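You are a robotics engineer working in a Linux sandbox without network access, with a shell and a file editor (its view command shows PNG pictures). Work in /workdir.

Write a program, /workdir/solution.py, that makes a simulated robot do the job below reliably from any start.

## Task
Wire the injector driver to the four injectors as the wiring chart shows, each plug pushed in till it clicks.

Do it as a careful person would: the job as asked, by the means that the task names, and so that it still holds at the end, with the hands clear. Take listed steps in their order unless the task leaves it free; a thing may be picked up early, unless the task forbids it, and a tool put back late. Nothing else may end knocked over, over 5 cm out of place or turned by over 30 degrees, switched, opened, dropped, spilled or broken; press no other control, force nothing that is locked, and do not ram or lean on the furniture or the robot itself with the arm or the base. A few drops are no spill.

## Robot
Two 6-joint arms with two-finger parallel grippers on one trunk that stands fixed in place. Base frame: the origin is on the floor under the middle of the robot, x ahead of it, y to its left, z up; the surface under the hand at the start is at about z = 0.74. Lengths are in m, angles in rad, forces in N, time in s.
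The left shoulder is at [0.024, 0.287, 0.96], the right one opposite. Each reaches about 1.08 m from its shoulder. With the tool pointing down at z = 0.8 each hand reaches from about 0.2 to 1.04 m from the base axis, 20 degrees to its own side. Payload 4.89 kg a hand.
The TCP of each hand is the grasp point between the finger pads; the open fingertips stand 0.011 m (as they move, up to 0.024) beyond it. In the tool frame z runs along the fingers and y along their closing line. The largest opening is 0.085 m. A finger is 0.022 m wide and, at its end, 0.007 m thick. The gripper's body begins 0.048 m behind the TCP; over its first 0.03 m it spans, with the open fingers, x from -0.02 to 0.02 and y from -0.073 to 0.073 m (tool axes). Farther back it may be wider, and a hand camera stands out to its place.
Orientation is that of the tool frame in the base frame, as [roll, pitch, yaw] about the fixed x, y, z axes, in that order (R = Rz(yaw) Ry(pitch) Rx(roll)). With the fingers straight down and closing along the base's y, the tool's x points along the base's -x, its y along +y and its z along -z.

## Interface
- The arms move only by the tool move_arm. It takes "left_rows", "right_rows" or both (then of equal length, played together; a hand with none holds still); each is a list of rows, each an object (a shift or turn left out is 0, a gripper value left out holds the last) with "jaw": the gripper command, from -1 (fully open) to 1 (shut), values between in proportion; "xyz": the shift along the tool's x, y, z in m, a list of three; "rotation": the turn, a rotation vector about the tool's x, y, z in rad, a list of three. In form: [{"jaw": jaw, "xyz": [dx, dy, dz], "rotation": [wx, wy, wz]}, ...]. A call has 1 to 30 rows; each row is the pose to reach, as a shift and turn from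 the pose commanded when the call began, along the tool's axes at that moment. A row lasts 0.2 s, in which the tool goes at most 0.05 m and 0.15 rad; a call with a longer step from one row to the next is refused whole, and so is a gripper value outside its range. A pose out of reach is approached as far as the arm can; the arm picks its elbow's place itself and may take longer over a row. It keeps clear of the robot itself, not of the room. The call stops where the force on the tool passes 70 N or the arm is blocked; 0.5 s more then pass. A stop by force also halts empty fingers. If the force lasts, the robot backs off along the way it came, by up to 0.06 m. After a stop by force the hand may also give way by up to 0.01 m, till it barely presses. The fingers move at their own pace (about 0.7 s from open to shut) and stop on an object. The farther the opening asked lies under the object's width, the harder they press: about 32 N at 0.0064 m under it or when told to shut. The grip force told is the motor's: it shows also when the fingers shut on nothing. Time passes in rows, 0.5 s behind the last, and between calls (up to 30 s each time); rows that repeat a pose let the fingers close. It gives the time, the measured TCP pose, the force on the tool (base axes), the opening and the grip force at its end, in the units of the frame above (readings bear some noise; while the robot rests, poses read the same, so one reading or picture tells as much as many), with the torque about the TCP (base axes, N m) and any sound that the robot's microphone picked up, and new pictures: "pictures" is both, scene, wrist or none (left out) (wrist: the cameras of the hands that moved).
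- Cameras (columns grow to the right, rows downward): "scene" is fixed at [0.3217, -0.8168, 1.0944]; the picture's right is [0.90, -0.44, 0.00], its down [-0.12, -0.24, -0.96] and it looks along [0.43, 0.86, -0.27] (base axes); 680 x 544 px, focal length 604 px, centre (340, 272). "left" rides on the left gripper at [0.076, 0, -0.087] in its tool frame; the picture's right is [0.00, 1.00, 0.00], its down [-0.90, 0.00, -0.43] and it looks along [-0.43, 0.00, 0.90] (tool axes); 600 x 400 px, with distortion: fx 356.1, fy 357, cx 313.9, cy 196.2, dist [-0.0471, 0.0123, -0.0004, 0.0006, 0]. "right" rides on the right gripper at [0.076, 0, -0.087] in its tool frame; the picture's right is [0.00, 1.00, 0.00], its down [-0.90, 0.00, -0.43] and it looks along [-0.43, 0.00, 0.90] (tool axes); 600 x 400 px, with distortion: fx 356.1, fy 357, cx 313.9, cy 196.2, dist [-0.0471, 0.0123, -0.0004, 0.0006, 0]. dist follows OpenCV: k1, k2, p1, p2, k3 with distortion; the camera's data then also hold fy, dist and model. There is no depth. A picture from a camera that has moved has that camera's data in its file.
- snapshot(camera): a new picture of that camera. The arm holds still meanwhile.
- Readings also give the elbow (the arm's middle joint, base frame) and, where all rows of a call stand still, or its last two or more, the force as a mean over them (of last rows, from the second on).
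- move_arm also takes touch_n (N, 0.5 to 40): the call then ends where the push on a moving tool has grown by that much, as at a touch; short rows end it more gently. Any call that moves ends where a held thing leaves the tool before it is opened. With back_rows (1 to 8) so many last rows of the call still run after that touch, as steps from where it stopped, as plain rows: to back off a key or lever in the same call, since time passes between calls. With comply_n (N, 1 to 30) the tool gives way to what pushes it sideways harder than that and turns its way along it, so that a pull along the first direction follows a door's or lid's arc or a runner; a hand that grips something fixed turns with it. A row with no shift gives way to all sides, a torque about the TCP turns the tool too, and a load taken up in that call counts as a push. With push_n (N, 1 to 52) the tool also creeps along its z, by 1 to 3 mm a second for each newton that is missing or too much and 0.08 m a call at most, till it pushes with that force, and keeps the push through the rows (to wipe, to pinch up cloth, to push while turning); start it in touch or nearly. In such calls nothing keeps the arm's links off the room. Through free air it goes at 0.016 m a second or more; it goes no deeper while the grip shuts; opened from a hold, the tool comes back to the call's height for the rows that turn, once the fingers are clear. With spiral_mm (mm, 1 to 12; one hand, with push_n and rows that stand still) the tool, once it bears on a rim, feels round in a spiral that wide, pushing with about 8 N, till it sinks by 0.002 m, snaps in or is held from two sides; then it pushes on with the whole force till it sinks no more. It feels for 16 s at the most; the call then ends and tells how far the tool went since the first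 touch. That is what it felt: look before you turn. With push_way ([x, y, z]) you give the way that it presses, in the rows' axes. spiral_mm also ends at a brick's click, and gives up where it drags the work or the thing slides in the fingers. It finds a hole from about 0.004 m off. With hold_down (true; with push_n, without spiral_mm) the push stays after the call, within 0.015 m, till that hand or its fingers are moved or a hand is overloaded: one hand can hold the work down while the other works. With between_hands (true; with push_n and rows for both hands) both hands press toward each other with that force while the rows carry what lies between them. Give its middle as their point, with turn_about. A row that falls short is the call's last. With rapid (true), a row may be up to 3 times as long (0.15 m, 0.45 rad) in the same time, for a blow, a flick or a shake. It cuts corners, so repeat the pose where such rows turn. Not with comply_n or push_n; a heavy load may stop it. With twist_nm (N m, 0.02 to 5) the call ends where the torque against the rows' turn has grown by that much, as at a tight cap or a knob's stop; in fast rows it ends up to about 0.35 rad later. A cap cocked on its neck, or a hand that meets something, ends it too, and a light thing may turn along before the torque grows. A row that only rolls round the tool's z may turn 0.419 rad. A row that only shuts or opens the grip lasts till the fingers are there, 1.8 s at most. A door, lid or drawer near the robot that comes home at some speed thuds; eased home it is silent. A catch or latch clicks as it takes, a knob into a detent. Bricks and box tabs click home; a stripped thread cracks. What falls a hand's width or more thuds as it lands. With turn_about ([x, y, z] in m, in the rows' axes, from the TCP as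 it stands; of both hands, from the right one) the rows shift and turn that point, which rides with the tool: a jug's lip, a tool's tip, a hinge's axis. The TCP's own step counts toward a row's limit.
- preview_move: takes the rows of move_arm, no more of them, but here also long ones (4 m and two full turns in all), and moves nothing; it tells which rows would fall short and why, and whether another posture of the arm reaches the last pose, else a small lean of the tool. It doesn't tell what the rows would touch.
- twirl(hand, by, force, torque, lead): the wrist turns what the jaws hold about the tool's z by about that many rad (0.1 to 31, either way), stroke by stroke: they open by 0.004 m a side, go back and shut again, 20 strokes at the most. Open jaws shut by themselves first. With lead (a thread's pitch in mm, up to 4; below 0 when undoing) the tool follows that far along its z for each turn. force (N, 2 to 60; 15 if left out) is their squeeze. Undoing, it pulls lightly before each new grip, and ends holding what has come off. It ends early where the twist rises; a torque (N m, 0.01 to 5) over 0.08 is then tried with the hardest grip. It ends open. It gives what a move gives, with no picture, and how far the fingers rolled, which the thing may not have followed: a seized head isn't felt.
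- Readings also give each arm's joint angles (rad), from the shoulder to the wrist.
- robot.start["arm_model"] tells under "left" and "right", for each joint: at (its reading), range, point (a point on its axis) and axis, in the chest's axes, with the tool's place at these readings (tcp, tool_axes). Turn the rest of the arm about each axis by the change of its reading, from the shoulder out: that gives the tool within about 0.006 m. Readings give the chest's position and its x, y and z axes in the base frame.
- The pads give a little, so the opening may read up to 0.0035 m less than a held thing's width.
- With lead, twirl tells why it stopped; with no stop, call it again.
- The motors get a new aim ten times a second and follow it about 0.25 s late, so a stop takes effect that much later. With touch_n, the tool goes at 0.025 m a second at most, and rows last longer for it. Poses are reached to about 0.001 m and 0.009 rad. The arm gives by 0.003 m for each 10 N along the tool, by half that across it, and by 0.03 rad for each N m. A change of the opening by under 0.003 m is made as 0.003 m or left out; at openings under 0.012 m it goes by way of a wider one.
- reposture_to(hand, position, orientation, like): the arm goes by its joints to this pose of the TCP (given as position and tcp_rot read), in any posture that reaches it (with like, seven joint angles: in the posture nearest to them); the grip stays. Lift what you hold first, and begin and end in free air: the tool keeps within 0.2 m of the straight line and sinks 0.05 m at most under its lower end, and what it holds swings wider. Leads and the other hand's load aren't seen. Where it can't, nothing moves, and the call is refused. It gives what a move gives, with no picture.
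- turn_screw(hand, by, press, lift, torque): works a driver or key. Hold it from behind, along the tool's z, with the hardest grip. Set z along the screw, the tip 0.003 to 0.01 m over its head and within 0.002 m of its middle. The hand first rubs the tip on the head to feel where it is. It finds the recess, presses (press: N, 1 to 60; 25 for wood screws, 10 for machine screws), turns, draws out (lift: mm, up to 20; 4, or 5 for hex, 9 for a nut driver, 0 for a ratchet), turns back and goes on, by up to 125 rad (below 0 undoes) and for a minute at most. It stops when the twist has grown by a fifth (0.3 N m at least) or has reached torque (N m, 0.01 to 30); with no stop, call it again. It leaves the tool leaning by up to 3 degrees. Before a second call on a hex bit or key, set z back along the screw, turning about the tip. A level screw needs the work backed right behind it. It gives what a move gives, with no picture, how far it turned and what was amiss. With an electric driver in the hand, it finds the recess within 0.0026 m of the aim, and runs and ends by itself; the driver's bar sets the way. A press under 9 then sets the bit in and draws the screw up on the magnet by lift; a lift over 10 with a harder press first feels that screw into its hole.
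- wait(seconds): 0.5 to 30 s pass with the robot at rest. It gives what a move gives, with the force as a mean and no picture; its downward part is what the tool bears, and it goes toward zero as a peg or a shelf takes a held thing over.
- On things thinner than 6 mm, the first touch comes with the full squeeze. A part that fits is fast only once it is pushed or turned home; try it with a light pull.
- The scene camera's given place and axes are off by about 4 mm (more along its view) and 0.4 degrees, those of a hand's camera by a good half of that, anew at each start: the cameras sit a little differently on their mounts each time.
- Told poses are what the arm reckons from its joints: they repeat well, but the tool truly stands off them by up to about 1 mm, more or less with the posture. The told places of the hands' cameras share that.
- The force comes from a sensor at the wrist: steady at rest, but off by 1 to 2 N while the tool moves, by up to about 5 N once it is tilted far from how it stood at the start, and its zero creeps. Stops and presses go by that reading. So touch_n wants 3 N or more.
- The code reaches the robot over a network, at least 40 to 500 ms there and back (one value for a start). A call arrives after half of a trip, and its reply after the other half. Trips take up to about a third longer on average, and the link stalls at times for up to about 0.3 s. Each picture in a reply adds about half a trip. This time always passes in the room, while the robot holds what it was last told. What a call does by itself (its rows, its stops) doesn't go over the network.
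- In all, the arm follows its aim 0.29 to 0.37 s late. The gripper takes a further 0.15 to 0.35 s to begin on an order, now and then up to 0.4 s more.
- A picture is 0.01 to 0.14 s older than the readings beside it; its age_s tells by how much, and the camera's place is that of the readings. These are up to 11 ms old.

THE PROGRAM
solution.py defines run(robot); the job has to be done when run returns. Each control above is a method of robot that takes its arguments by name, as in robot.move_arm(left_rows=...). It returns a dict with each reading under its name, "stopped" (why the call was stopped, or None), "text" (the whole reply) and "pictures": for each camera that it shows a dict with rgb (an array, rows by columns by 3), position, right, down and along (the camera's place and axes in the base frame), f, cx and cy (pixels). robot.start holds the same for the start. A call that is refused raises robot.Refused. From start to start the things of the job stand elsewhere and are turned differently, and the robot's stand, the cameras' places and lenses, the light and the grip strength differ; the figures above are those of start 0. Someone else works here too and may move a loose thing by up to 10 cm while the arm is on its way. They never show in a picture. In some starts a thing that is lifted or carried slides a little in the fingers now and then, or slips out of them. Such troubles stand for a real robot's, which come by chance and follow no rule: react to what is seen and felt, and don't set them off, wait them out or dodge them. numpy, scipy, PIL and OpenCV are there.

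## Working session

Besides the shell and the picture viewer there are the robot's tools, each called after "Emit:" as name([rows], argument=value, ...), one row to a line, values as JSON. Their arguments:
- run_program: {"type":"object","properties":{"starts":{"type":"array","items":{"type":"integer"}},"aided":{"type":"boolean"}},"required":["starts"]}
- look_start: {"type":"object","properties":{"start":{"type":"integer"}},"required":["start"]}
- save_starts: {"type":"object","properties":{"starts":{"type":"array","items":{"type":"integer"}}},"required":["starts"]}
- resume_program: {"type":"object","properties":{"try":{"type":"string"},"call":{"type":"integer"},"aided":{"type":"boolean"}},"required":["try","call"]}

Start 0 reads:
clock: 0.0
left_position: [0.5403, 0.1502, 1.0836]
left_tcp_rot: [3.142, 0.0, -3.142]
left_contact_force: [0.0, 0.0, 0.0]
left_torque: [0.0, 0.0, 0.0]
left_gripper_width: 0.0852
left_grasp_force: 0.0
left_joint angles: [0.265, 0.108, 0.0, 1.607, 1.717, 1.571, 0.267]
left_elbow: [0.103, 0.401, 1.3818]
right_position: [0.5345, -0.2907, 1.0292]
right_tcp_rot: [3.141, 0.0, 3.141]
right_contact_force: [0.0, 0.0, 0.0]
right_torque: [0.0, 0.0, 0.0]
right_gripper_width: 0.0852
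right_grasp_force: 0.0
right_joint angles: [-0.01, -0.005, 0.0, 1.869, 1.866, 1.571, -0.009]
right_elbow: [0.058, -0.413, 1.3849]
chest position: [-0.0001, -0.0, 0.96]
chest axes: [[1.0, 0.0, 0.0], [0.0, 1.0, 0.0], [0.0, 0.0, 1.0]]
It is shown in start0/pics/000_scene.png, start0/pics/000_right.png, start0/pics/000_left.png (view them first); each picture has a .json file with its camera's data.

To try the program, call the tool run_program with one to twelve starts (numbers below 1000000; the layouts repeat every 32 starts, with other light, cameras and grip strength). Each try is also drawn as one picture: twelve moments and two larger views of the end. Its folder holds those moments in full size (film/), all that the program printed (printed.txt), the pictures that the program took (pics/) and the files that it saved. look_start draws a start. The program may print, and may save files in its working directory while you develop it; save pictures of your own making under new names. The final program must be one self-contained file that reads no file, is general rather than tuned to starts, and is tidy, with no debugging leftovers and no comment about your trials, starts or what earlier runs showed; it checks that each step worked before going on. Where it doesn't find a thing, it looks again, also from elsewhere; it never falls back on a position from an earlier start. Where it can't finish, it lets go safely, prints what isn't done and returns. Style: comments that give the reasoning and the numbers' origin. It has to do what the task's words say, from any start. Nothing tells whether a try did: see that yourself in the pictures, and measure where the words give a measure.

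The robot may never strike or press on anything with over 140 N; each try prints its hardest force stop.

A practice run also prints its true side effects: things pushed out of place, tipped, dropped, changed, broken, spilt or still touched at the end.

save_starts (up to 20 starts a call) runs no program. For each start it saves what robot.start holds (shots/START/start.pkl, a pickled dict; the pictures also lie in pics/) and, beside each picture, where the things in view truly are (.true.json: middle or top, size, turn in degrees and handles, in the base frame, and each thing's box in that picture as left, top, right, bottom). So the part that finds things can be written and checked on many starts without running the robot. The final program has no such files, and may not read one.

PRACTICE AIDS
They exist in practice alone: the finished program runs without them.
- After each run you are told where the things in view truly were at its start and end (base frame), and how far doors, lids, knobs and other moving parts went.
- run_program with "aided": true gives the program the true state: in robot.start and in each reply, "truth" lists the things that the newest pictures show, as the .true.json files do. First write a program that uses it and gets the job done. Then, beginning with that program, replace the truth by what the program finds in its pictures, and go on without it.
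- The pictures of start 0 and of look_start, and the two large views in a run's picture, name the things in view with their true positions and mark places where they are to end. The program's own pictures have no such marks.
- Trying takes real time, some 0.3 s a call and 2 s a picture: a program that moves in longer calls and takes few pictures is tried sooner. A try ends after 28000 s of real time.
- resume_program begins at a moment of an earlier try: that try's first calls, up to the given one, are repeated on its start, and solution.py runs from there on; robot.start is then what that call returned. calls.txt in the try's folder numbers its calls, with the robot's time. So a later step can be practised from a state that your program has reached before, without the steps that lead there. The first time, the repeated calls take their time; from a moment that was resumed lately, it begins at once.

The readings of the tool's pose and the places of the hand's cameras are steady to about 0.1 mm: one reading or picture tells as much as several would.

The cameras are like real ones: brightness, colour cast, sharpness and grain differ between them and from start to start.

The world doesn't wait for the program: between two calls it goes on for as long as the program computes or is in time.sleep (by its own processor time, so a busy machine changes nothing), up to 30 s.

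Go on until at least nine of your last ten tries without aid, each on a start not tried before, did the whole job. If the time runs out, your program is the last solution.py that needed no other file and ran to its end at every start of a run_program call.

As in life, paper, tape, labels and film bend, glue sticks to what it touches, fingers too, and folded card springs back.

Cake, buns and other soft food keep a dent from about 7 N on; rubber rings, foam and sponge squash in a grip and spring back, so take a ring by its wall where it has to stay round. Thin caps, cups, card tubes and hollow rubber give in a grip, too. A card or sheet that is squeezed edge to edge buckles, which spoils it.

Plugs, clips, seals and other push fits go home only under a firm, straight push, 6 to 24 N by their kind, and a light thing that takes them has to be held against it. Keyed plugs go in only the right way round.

```bash
cd /workdir; ls -laR . | head -50; cat start0/pics/*.json
```

```text
.:
total 16
drwxr-xr-x  4 agent agent 4096 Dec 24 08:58 .
drwxr-xr-x 22 root  root  4096 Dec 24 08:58 ..
drwxr-xr-x  2 agent agent 4096 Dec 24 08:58 pics
drwxr-xr-x  3 agent agent 4096 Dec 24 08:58 start0

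./pics:
total 8
drwxr-xr-x 2 agent agent 4096 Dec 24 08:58 .
drwxr-xr-x 4 agent agent 4096 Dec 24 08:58 ..

./start0:
total 12
drwxr-xr-x 3 agent agent 4096 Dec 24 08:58 .
drwxr-xr-x 4 agent agent 4096 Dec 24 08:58 ..
drwxr-xr-x 2 agent agent 4096 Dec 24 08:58 pics

./start0/pics:
total 1132
drwxr-xr-x 2 agent agent   4096 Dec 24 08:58 .
drwxr-xr-x 3 agent agent   4096 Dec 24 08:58 ..
-rw-r--r-- 1 agent agent    276 Jan  1  1970 000_left.json
-rw-r--r-- 1 agent agent 302929 Jan  1  1970 000_left.png
-rw-r--r-- 1 agent agent    276 Jan  1  1970 000_right.json
-rw-r--r-- 1 agent agent 301366 Jan  1  1970 000_right.png
-rw-r--r-- 1 agent agent    197 Jan  1  1970 000_scene.json
-rw-r--r-- 1 agent agent 532345 Jan  1  1970 000_scene.png
{"position": [0.4641, 0.1496, 1.1701], "right": [-0.0012, 1.0, -0.0008], "down": [0.9018, 0.0014, 0.4322], "along": [0.4322, -0.0002, -0.9018], "f": 356.1, "cx": 313.9, "cy": 196.2, "fy": 357.0, "dist": [-0.0471, 0.0123, -0.0004, 0.0006, 0], "model": "radial", "age_s": 0.091}{"position": [0.4582, -0.2912, 1.1165], "right": [-0.0001, 1.0, -0.001], "down": [0.9022, 0.0004, 0.4314], "along": [0.4314, -0.0008, -0.9022], "f": 356.1, "cx": 313.9, "cy": 196.2, "fy": 357.0, "dist": [-0.0471, 0.0123, -0.0004, 0.0006, 0], "model": "radial", "age_s": 0.098}{"position": [0.3217, -0.8168, 1.0944], "right": [0.8964, -0.4432, 0.0], "down": [-0.1194, -0.2416, -0.963], "along": [0.4268, 0.8633, -0.2695], "f": 603.7, "cx": 340.0, "cy": 272.0, "age_s": 0.12}
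```

View /workdir/start0/pics/000_scene.png

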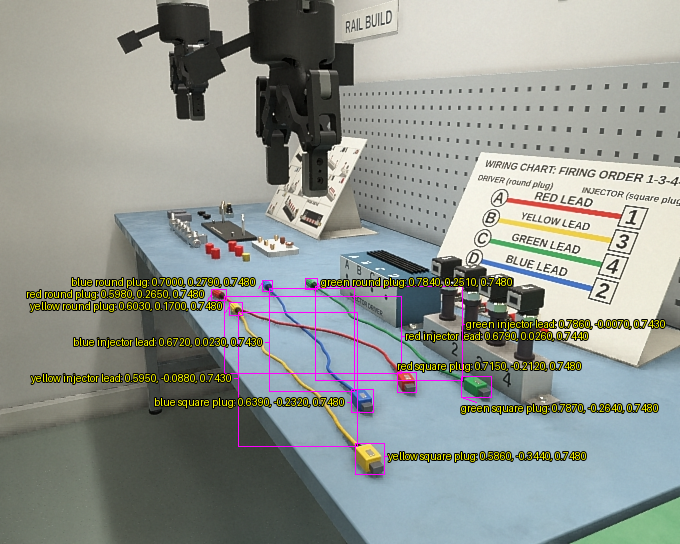

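View /workdir/start0/pics/000_right.png

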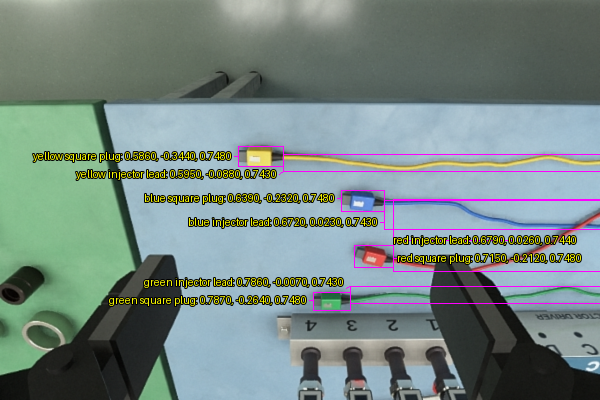

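View /workdir/start0/pics/000_left.png

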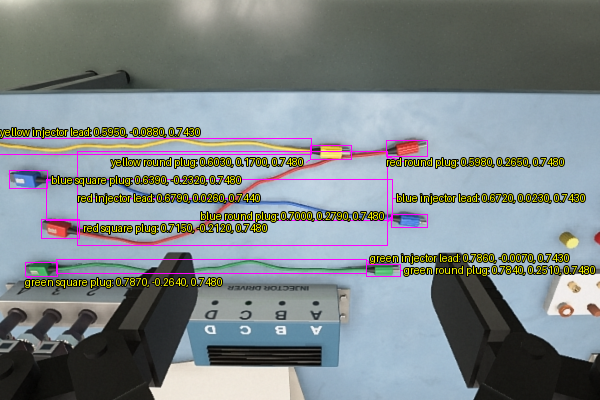

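Emit:
save_starts(starts=[0,1,2,3,4,5,6,7,8,9,10,11,12,13,14,15])

```text
shots/0: start.pkl, pics/000_scene.true.json, pics/000_right.true.json, pics/000_left.true.json
shots/1: start.pkl, pics/000_scene.true.json, pics/000_right.true.json, pics/000_left.true.json
shots/2: start.pkl, pics/000_scene.true.json, pics/000_right.true.json, pics/000_left.true.json
shots/3: start.pkl, pics/000_scene.true.json, pics/000_right.true.json, pics/000_left.true.json
shots/4: start.pkl, pics/000_scene.true.json, pics/000_right.true.json, pics/000_left.true.json
shots/5: start.pkl, pics/000_scene.true.json, pics/000_right.true.json, pics/000_left.true.json
shots/6: start.pkl, pics/000_scene.true.json, pics/000_right.true.json, pics/000_left.true.json
shots/7: start.pkl, pics/000_scene.true.json, pics/000_right.true.json, pics/000_left.true.json
shots/8: start.pkl, pics/000_scene.true.json, pics/000_right.true.json, pics/000_left.true.json
shots/9: start.pkl, pics/000_scene.true.json, pics/000_right.true.json, pics/000_left.true.json
shots/10: start.pkl, pics/000_scene.true.json, pics/000_right.true.json, pics/000_left.true.json
shots/11: start.pkl, pics/000_scene.true.json, pics/000_right.true.json, pics/000_left.true.json
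shots/12: start.pkl, pics/000_scene.true.json, pics/000_right.true.json, pics/000_left.true.json
shots/13: start.pkl, pics/000_scene.true.json, pics/000_right.true.json, pics/000_left.true.json
shots/14: start.pkl, pics/000_scene.true.json, pics/000_right.true.json, pics/000_left.true.json
shots/15: start.pkl, pics/000_scene.true.json, pics/000_right.true.json, pics/000_left.true.json
```

```bash
cd /workdir; nproc; free -g; python3 -V; python3 -c "import cv2, scipy, numpy, PIL; print(cv2.__version__, scipy.__version__, numpy.__version__, PIL.__version__)"; pip list 2>/dev/null; fc-list | head
```

```text
2
               total        used        free      shared  buff/cache   available
Mem:               3           0           3           0           0           3
Swap:              0           0           0
Python 3.13.15
4.12.0 1.16.1 2.3.5 12.3.0bash: fc-list: command not found
```

Emit:
save_starts(starts=[16,17,18,19,20,21,22,23,24,25,26,27,28,29,30,31])

```text
shots/16: start.pkl, pics/000_scene.true.json, pics/000_right.true.json, pics/000_left.true.json
shots/17: start.pkl, pics/000_scene.true.json, pics/000_right.true.json, pics/000_left.true.json
shots/18: start.pkl, pics/000_scene.true.json, pics/000_right.true.json, pics/000_left.true.json
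shots/19: start.pkl, pics/000_scene.true.json, pics/000_right.true.json, pics/000_left.true.json
shots/20: start.pkl, pics/000_scene.true.json, pics/000_right.true.json, pics/000_left.true.json
shots/21: start.pkl, pics/000_scene.true.json, pics/000_right.true.json, pics/000_left.true.json
shots/22: start.pkl, pics/000_scene.true.json, pics/000_right.true.json, pics/000_left.true.json
shots/23: start.pkl, pics/000_scene.true.json, pics/000_right.true.json, pics/000_left.true.json
shots/24: start.pkl, pics/000_scene.true.json, pics/000_right.true.json, pics/000_left.true.json
shots/25: start.pkl, pics/000_scene.true.json, pics/000_right.true.json, pics/000_left.true.json
shots/26: start.pkl, pics/000_scene.true.json, pics/000_right.true.json, pics/000_left.true.json
shots/27: start.pkl, pics/000_scene.true.json, pics/000_right.true.json, pics/000_left.true.json
shots/28: start.pkl, pics/000_scene.true.json, pics/000_right.true.json, pics/000_left.true.json
shots/29: start.pkl, pics/000_scene.true.json, pics/000_right.true.json, pics/000_left.true.json
shots/30: start.pkl, pics/000_scene.true.json, pics/000_right.true.json, pics/000_left.true.json
shots/31: start.pkl, pics/000_scene.true.json, pics/000_right.true.json, pics/000_left.true.json
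```

```bash
cd /workdir; ls -R shots/0 pics; cat shots/0/pics/000_scene.true.json; echo; cat shots/0/pics/000_right.true.json; python3 -c "
import pickle
d=pickle.load(open('shots/0/start.pkl','rb'))
for k,v in d.items():
    if k=='pictures':
        for c,p in v.items(): print(c,{a:(b if a!='rgb' else b.shape) for a,b in p.items()})
    else: print(k,':',v)
"
```

```text
pics:

shots/0:
pics
start.pkl

shots/0/pics:
000_left.json
000_left.png
000_left.true.json
000_right.json
000_right.png
000_right.true.json
000_scene.json
000_scene.png
000_scene.true.json
{"time_s": 0.0, "things": [{"name": "red injector lead", "centre": [0.679, 0.026, 0.744], "corners": [[0.721, -0.191, 0.748], [0.602, 0.243, 0.748], [0.602, 0.243, 0.748], [0.721, -0.191, 0.748]], "top_z": 0.748, "box": [224, 296, 401, 373]}, {"name": "red round plug", "centre": [0.598, 0.265, 0.748], "size": [0.016, 0.016, 0.049], "yaw": 12.0, "tilt": 90, "foot_top_z": [0.74, 0.756], "box": [211, 289, 226, 300]}, {"name": "red square plug", "centre": [0.715, -0.212, 0.748], "size": [0.018, 0.016, 0.048], "yaw": 164.0, "tilt": 90, "foot_top_z": [0.74, 0.756], "box": [397, 372, 416, 392]}, {"name": "yellow injector lead", "centre": [0.595, -0.088, 0.743], "corners": [[0.587, -0.322, 0.748], [0.602, 0.147, 0.748], [0.602, 0.147, 0.748], [0.587, -0.322, 0.748]], "top_z": 0.748, "box": [238, 312, 357, 446]}, {"name": "yellow round plug", "centre": [0.603, 0.17, 0.748], "size": [0.016, 0.016, 0.049], "yaw": -2.0, "tilt": 90, "foot_top_z": [0.74, 0.756], "box": [229, 302, 242, 315]}, {"name": "yellow square plug", "centre": [0.586, -0.344, 0.748], "size": [0.018, 0.016, 0.048], "yaw": 178.0, "tilt": 90, "foot_top_z": [0.74, 0.756], "box": [355, 443, 384, 474]}, {"name": "green injector lead", "centre": [0.786, -0.007, 0.743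], "corners": [[0.787, -0.242, 0.748], [0.784, 0.228, 0.748], [0.784, 0.228, 0.748], [0.787, -0.242, 0.748]], "top_z": 0.748, "box": [315, 286, 462, 380]}, {"name": "green round plug", "centre": [0.784, 0.251, 0.748], "size": [0.016, 0.016, 0.049], "yaw": 0.0, "tilt": 90, "foot_top_z": [0.74, 0.756], "box": [305, 278, 317, 289]}, {"name": "green square plug", "centre": [0.787, -0.264, 0.748], "size": [0.018, 0.016, 0.048], "yaw": -180.0, "tilt": 90, "foot_top_z": [0.74, 0.756], "box": [461, 376, 491, 397]}, {"name": "blue injector lead", "centre": [0.672, 0.023, 0.743], "corners": [[0.698, 0.257, 0.748], [0.698, 0.257, 0.748], [0.642, -0.21, 0.748], [0.642, -0.21, 0.748]], "top_z": 0.748, "box": [269, 288, 354, 391]}, {"name": "blue round plug", "centre": [0.7, 0.279, 0.748], "size": [0.016, 0.016, 0.049], "yaw": -7.0, "tilt": 90, "foot_top_z": [0.74, 0.756], "box": [262, 280, 272, 291]}, {"name": "blue square plug", "centre": [0.639, -0.232, 0.748], "size": [0.018, 0.016, 0.048], "yaw": 173.0, "tilt": 90, "foot_top_z": [0.74, 0.756], "box": [351, 389, 373, 412]}]}
{"time_s": 0.0, "things": [{"name": "red injector lead", "centre": [0.679, 0.026, 0.744], "corners": [[0.721, -0.191, 0.748], [0.602, 0.243, 0.748], [0.602, 0.243, 0.748], [0.721, -0.191, 0.748]], "top_z": 0.748, "box": [393, 199, 633, 271]}, {"name": "red round plug", "centre": [0.598, 0.265, 0.748], "size": [0.016, 0.016, 0.049], "yaw": 12.0, "tilt": 90, "foot_top_z": [0.74, 0.756]}, {"name": "red square plug", "centre": [0.715, -0.212, 0.748], "size": [0.018, 0.016, 0.048], "yaw": 164.0, "tilt": 90, "foot_top_z": [0.74, 0.756], "box": [354, 245, 393, 267]}, {"name": "yellow injector lead", "centre": [0.595, -0.088, 0.743], "corners": [[0.587, -0.322, 0.748], [0.602, 0.147, 0.748], [0.602, 0.147, 0.748], [0.587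, -0.322, 0.748]], "top_z": 0.748, "box": [283, 154, 633, 171]}, {"name": "yellow round plug", "centre": [0.603, 0.17, 0.748], "size": [0.016, 0.016, 0.049], "yaw": -2.0, "tilt": 90, "foot_top_z": [0.74, 0.756]}, {"name": "yellow square plug", "centre": [0.586, -0.344, 0.748], "size": [0.018, 0.016, 0.048], "yaw": 178.0, "tilt": 90, "foot_top_z": [0.74, 0.756], "box": [238, 146, 283, 166]}, {"name": "green injector lead", "centre": [0.786, -0.007, 0.743], "corners": [[0.787, -0.242, 0.748], [0.784, 0.228, 0.748], [0.784, 0.228, 0.748], [0.787, -0.242, 0.748]], "top_z": 0.748, "box": [350, 286, 632, 303]}, {"name": "green round plug", "centre": [0.784, 0.251, 0.748], "size": [0.016, 0.016, 0.049], "yaw": 0.0, "tilt": 90, "foot_top_z": [0.74, 0.756]}, {"name": "green square plug", "centre": [0.787, -0.264, 0.748], "size": [0.018, 0.016, 0.048], "yaw": -180.0, "tilt": 90, "foot_top_z": [0.74, 0.756], "box": [313, 292, 350, 310]}, {"name": "blue injector lead", "centre": [0.672, 0.023, 0.743], "corners": [[0.698, 0.257, 0.748], [0.698, 0.257, 0.748], [0.642, -0.21, 0.748], [0.642, -0.21, 0.748]], "top_z": 0.748, "box": [384, 200, 633, 229]}, {"name": "blue round plug", "centre": [0.7, 0.279, 0.748], "size": [0.016, 0.016, 0.049], "yaw": -7.0, "tilt": 90, "foot_top_z": [0.74, 0.756]}, {"name": "blue square plug", "centre": [0.639, -0.232, 0.748], "size": [0.018, 0.016, 0.048], "yaw": 173.0, "tilt": 90, "foot_top_z": [0.74, 0.756], "box": [341, 190, 384, 211]}]}stopped : None
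text : clock: 0.0
left_position: [0.5403, 0.1502, 1.0836]
left_tcp_rot: [3.142, 0.0, -3.142]
left_contact_force: [0.0, 0.0, 0.0]
left_torque: [0.0, 0.0, 0.0]
left_gripper_width: 0.0852
left_grasp_force: 0.0
left_joint angles: [0.265, 0.108, 0.0, 1.607, 1.717, 1.571, 0.267]
left_elbow: [0.103, 0.401, 1.3818]
right_position: [0.5345, -0.2907, 1.0292]
right_tcp_rot: [3.141, 0.0, 3.141]
right_contact_force: [0.0, 0.0, 0.0]
right_torque: [0.0, 0.0, 0.0]
right_gripper_width: 0.0852
right_grasp_force: 0.0
right_joint angles: [-0.01, -0.005, 0.0, 1.869, 1.866, 1.571, -0.009]
right_elbow: [0.058, -0.413, 1.3849]
chest position: [-0.0001, -0.0, 0.96]
chest axes: [[1.0, 0.0, 0.0], [0.0, 1.0, 0.0], [0.0, 0.0, 1.0]]
clock : 0.0
left_position : [0.5403, 0.1502, 1.0836]
left_tcp_rot : [3.142, 0.0, -3.142]
left_contact_force : [0.0, 0.0, 0.0]
left_torque : [0.0, 0.0, 0.0]
left_gripper_width : 0.0852
left_grasp_force : 0.0
left_joint angles : [0.265, 0.108, 0.0, 1.607, 1.717, 1.571, 0.267]
left_elbow : [0.103, 0.401, 1.3818]
right_position : [0.5345, -0.2907, 1.0292]
right_tcp_rot : [3.141, 0.0, 3.141]
right_contact_force : [0.0, 0.0, 0.0]
right_torque : [0.0, 0.0, 0.0]
right_gripper_width : 0.0852
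right_grasp_force : 0.0
right_joint angles : [-0.01, -0.005, 0.0, 1.869, 1.866, 1.571, -0.009]
right_elbow : [0.058, -0.413, 1.3849]
chest position : [-0.0001, -0.0, 0.96]
chest axes : [[1.0, 0.0, 0.0], [0.0, 1.0, 0.0], [0.0, 0.0, 1.0]]
scene {'position': array([ 0.3217, -0.8168,  1.0944]), 'right': array([ 0.8964, -0.4432,  0.    ]), 'down': array([-0.1194, -0.2416, -0.963 ]), 'along': array([ 0.4268,  0.8633, -0.2695]), 'f': 603.7, 'cx': 340.0, 'cy': 272.0, 'age_s': 0.12, 'rgb': (544, 680, 3)}
right {'position': array([ 0.4582, -0.2912,  1.1165]), 'right': array([-1.e-04,  1.e+00, -1.e-03]), 'down': array([9.022e-01, 4.000e-04, 4.314e-01]), 'along': array([ 4.314e-01, -8.000e-04, -9.022e-01]), 'f': 356.1, 'cx': 313.9, 'cy': 196.2, 'fy': 357.0, 'dist': array([-0.0471,  0.0123, -0.0004,  0.0006,  0.    ]), 'model': 'radial', 'age_s': 0.098, 'rgb': (400, 600, 3)}
left {'position': array([0.4641, 0.1496, 1.1701]), 'right': array([-1.2e-03,  1.0e+00, -8.0e-04]), 'down': array([0.9018, 0.0014, 0.4322]), 'along': array([ 4.322e-01, -2.000e-04, -9.018e-01]), 'f': 356.1, 'cx': 313.9, 'cy': 196.2, 'fy': 357.0, 'dist': array([-0.0471,  0.0123, -0.0004,  0.0006,  0.    ]), 'model': 'radial', 'age_s': 0.091, 'rgb': (400, 600, 3)}
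arm_model : {'left': {'at': [0.26599, 0.10908, 0.0, 1.60745, 1.71723, 1.57062, 0.26669], 'range': [[-2.96706, 2.96706], [-1.65806, 1.95477], [0.0, 0.0], [0.03491, 2.86234], [-1.15192, 4.76475], [-2.96706, 2.96706], [-3.05433, 3.05433]], 'point': [[0.06, 0.42, 0.0], [0.0237, 0.2869, 0.0], [0.0237, 0.2869, 0.0], [0.1028, 0.4011, 0.4225], [0.477, 0.2991, 0.3656], [0.4436, 0.1766, 0.3656], [0.5402, 0.1503, 0.2657]], 'axis': [[0.0, 0.0, -1.0], [0.2629, 0.9648, 0.0], [0.0, 0.0, 0.0], [0.2629, 0.9648, 0.0], [-0.2629, -0.9648, 0.0], [0.9648, -0.2629, 0.0007], [-0.0007, 0.0003, 1.0]], 'slides': [False, False, False, False, False, False, False], 'tcp': [0.5403, 0.1502, 0.1236], 'tool_axes': [[-1.0, -0.0007, -0.0007], [-0.0007, 1.0, -0.0003], [0.0007, -0.0003, -1.0]]}, 'right': {'at': [-0.0096, -0.00489, 0.0, 1.86995, 1.86506, 1.57115, -0.00942], 'range': [[-2.96706, 2.96706], [-1.65806, 1.95477], [0.0, 0.0], [0.03491, 2.86234], [-1.15192, 4.76475], [-2.96706, 2.96706], [-3.05433, 3.05433]], 'point': [[0.06, -0.42, 0.0], [0.0613, -0.282, 0.0], [0.0613, -0.282, 0.0], [0.058, -0.413, 0.425], [0.4331, -0.4166, 0.3113], [0.4343, -0.2896, 0.3113], [0.5343, -0.2906, 0.2113]], 'axis': [[0.0, 0.0, 1.0], [0.0097, 1.0, 0.0], [0.0, 0.0, 0.0], [0.0097, 1.0, 0.0], [-0.0097, -1.0, 0.0], [-1.0, 0.0097, 0.0], [0.0, -0.0003, -1.0]], 'slides': [False, False, False, False, False, False, False], 'tcp': [0.5343, -0.2907, 0.0692], 'tool_axes': [[-1.0, 0.0003, 0.0], [0.0003, 1.0, -0.0003], [0.0, -0.0003, -1.0]]}}
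```

```bash
cd /workdir; mkdir -p dev v; cat > dev/mont.py <<'E'
import pickle, numpy as np, cv2, sys
def load(s): return pickle.load(open(f'/workdir/shots/{s}/start.pkl','rb'))
def mont(ims, n):
    h=max(i.shape[0] for i in ims); w=max(i.shape[1] for i in ims)
    ims=[cv2.copyMakeBorder(i,0,h-i.shape[0],0,w-i.shape[1],cv2.BORDER_CONSTANT) for i in ims]
    while len(ims)%n: ims.append(np.zeros_like(ims[0]))
    return np.vstack([np.hstack(ims[i:i+n]) for i in range(0,len(ims),n)])
def save(name,im): cv2.imwrite('/workdir/v/'+name+'.png', im[...,::-1] if im.ndim==3 else im)
def lab(im,t):
    im=np.ascontiguousarray(im).copy(); cv2.putText(im,str(t),(3,18),0,0.6,(255,0,255),2); return im
E
cd dev; python3 -c "
from mont import *
for k in range(4):
    save(f'sc{k}',mont([lab(load(s)['pictures']['scene']['rgb'],s) for s in range(k*9,min(32,k*9+9))],3))
for s in range(32):
    d=load(s); p=d['pictures']['scene']; print(s,d['left_position'],d['right_position'],d['chest position'],p['position'],p['along'],p['f'], d['pictures']['left']['f'],d['pictures']['right']['f'])
"
```

```text
0 [0.5403, 0.1502, 1.0836] [0.5345, -0.2907, 1.0292] [-0.0001, -0.0, 0.96] [ 0.3217 -0.8168  1.0944] [ 0.4268  0.8633 -0.2695] 603.7 356.1 356.1
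1 [0.6333, 0.1754, 1.0176] [0.5257, -0.1943, 1.0419] [-0.0001, 0.0, 0.9601] [ 0.2413 -0.7068  1.2815] [ 0.5292  0.7191 -0.4504] 655.0 356.1 356.1
2 [0.4911, 0.2702, 1.1118] [0.5466, -0.1238, 1.0381] [-0.0001, -0.0002, 0.9601] [ 0.6111 -0.6852  1.3562] [ 0.061   0.8136 -0.5783] 569.8 356.1 356.1
3 [0.5692, 0.1768, 1.087] [0.6603, -0.3806, 1.0747] [-0.0, -0.0, 0.9598] [ 0.3214 -0.7948  1.409 ] [ 0.3962  0.6348 -0.6633] 677.1 356.1 356.1
4 [0.5406, 0.1485, 1.1111] [0.6368, -0.4091, 1.1194] [-0.0001, -0.0, 0.96] [ 0.3459 -0.8356  1.3427] [ 0.3847  0.7346 -0.5588] 672.6 356.1 356.1
5 [0.5403, 0.1483, 1.0455] [0.4832, -0.2844, 1.0995] [0.0003, -0.0, 0.96] [ 0.7401 -0.9942  1.2549] [ 0.0037  0.8859 -0.4639] 587.8 356.1 356.1
6 [0.683, 0.3059, 1.0484] [0.5817, -0.2147, 1.0387] [-0.0001, 0.0002, 0.96] [ 0.1096 -0.6739  1.2159] [ 0.5761  0.7337 -0.3604] 666.3 356.1 356.1
7 [0.6714, 0.3271, 1.052] [0.5311, -0.1801, 1.0561] [-0.0002, -0.0, 0.9601] [ 0.1646 -0.5865  1.1309] [ 0.6335  0.7063 -0.3158] 708.2 356.1 356.1
8 [0.5413, 0.1456, 1.0099] [0.6394, -0.3235, 1.0107] [0.0002, -0.0001, 0.9599] [0.6282 0.5121 1.5781] [ 0.2222 -0.5097 -0.8312] 695.9 356.1 356.1
9 [0.5442, 0.1365, 1.112] [0.5211, -0.3151, 1.0906] [-0.0, -0.0, 0.9599] [-0.0362 -0.4869  1.1438] [ 0.8535  0.4357 -0.2859] 725.8 356.1 356.1
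10 [0.5922, 0.2616, 1.0694] [0.5134, -0.2247, 1.0844] [-0.0001, 0.0001, 0.9599] [ 0.5737 -0.8882  1.188 ] [ 0.1578  0.9123 -0.378 ] 635.5 356.1 356.1
11 [0.6091, 0.3008, 1.1055] [0.5122, -0.2272, 1.0699] [0.0002, 0.0, 0.96] [ 0.5051 -0.5709  1.5454] [ 0.3293  0.5943 -0.7338] 621.4 356.1 356.1
12 [0.609, 0.2425, 1.1184] [0.63, -0.1987, 1.0708] [0.0001, -0.0001, 0.9599] [ 0.1918 -0.673   1.1469] [ 0.5991  0.7368 -0.3133] 709.4 356.1 356.1
13 [0.5538, 0.0854, 1.0365] [0.5569, -0.3122, 1.0483] [-0.0, -0.0001, 0.9601] [ 0.4442 -1.2231  1.5258] [ 0.1812  0.8332 -0.5224] 747.3 356.1 356.1
14 [0.5698, 0.2117, 1.1118] [0.5802, -0.3542, 1.0308] [-0.0001, -0.0, 0.9599] [ 0.6175 -0.9072  1.102 ] [ 0.1446  0.9484 -0.2823] 589.2 356.1 356.1
15 [0.5502, 0.1071, 1.0121] [0.6439, -0.4166, 1.0807] [-0.0, 0.0001, 0.96] [ 0.1282 -0.1261  2.0885] [ 0.3732 -0.0068 -0.9277] 747.3 356.1 356.1
16 [0.5492, 0.3233, 1.0921] [0.5421, -0.1425, 1.0395] [-0.0, -0.0, 0.96] [ 0.6442 -0.8363  1.1438] [ 0.0812  0.9408 -0.3291] 585.3 356.1 356.1
17 [0.5196, 0.2109, 1.0601] [0.5792, -0.2989, 1.0699] [0.0001, -0.0, 0.96] [ 0.1664 -0.7855  1.1658] [ 0.4602  0.8216 -0.3365] 649.7 356.1 356.1
18 [0.6795, 0.2613, 1.0517] [0.4959, -0.2619, 1.1067] [0.0001, -0.0, 0.96] [ 0.5258 -0.903   1.1248] [ 0.1644  0.9328 -0.3206] 633.3 356.1 356.1
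19 [0.5475, 0.1214, 1.0814] [0.6973, -0.3567, 1.0119] [-0.0002, -0.0001, 0.96] [-0.0774 -0.9175  1.5709] [ 0.552   0.5883 -0.5909] 747.3 356.1 356.1
20 [0.5552, 0.0756, 1.1108] [0.688, -0.3998, 1.0449] [0.0001, -0.0001, 0.9601] [ 0.3341 -0.8124  1.2604] [ 0.3956  0.8015 -0.4484] 620.0 356.1 356.1
21 [0.6038, 0.3935, 1.034] [0.5357, -0.1648, 1.1193] [-0.0, -0.0001, 0.96] [ 0.4103 -0.7289  1.1045] [ 0.2396  0.9295 -0.2803] 644.7 356.1 356.1
22 [0.5839, 0.3357, 1.0997] [0.6103, -0.2354, 1.0341] [-0.0001, -0.0001, 0.9598] [ 0.577  -0.67    1.4287] [ 0.248   0.7363 -0.6295] 580.5 356.1 356.1
23 [0.5418, 0.1461, 1.0749] [0.6107, -0.4085, 1.0144] [-0.0, -0.0001, 0.9599] [ 0.3551 -0.9469  1.0618] [ 0.2913  0.9175 -0.2707] 660.2 356.1 356.1
24 [0.6184, 0.2868, 1.0133] [0.6519, -0.3502, 1.0214] [-0.0003, -0.0, 0.96] [ 0.0221 -0.5679  1.1842] [ 0.751   0.5735 -0.3273] 740.7 356.1 356.1
25 [0.631, 0.3171, 1.1181] [0.5745, -0.1636, 1.0754] [0.0001, -0.0, 0.96] [0.3474 0.0261 1.7271] [ 0.2966  0.0554 -0.9534] 556.1 356.1 356.1
26 [0.5503, 0.1071, 1.0514] [0.5959, -0.305, 1.0418] [0.0001, -0.0002, 0.96] [-0.0091  1.1708  1.747 ] [ 0.4183 -0.7272 -0.5443] 747.3 356.1 356.1
27 [0.6579, 0.3528, 1.0271] [0.6283, -0.2162, 1.0861] [0.0002, 0.0001, 0.9599] [ 0.0948 -0.6588  1.1322] [ 0.6348  0.7154 -0.292 ] 711.5 356.1 356.1
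28 [0.53, 0.1822, 1.0726] [0.5196, -0.21, 1.0899] [-0.0, -0.0001, 0.96] [ 0.528  -0.8499  1.1118] [ 0.0775  0.9499 -0.3029] 595.0 356.1 356.1
29 [0.6029, 0.2132, 1.0168] [0.5259, -0.1943, 1.1049] [0.0, -0.0, 0.9599] [ 0.3273 -0.8255  1.0913] [ 0.4352  0.8577 -0.2738] 665.8 356.1 356.1
30 [0.5234, 0.1994, 1.107] [0.5259, -0.1932, 1.08] [0.0001, 0.0, 0.9599] [ 0.2891 -0.6588  1.2155] [ 0.4962  0.777  -0.3873] 653.0 356.1 356.1
31 [0.5316, 0.1784, 1.1186] [0.6798, -0.2667, 1.0317] [0.0, 0.0, 0.9599] [ 0.1599 -0.7923  1.196 ] [ 0.4611  0.8168 -0.3467] 643.6 356.1 356.1
```

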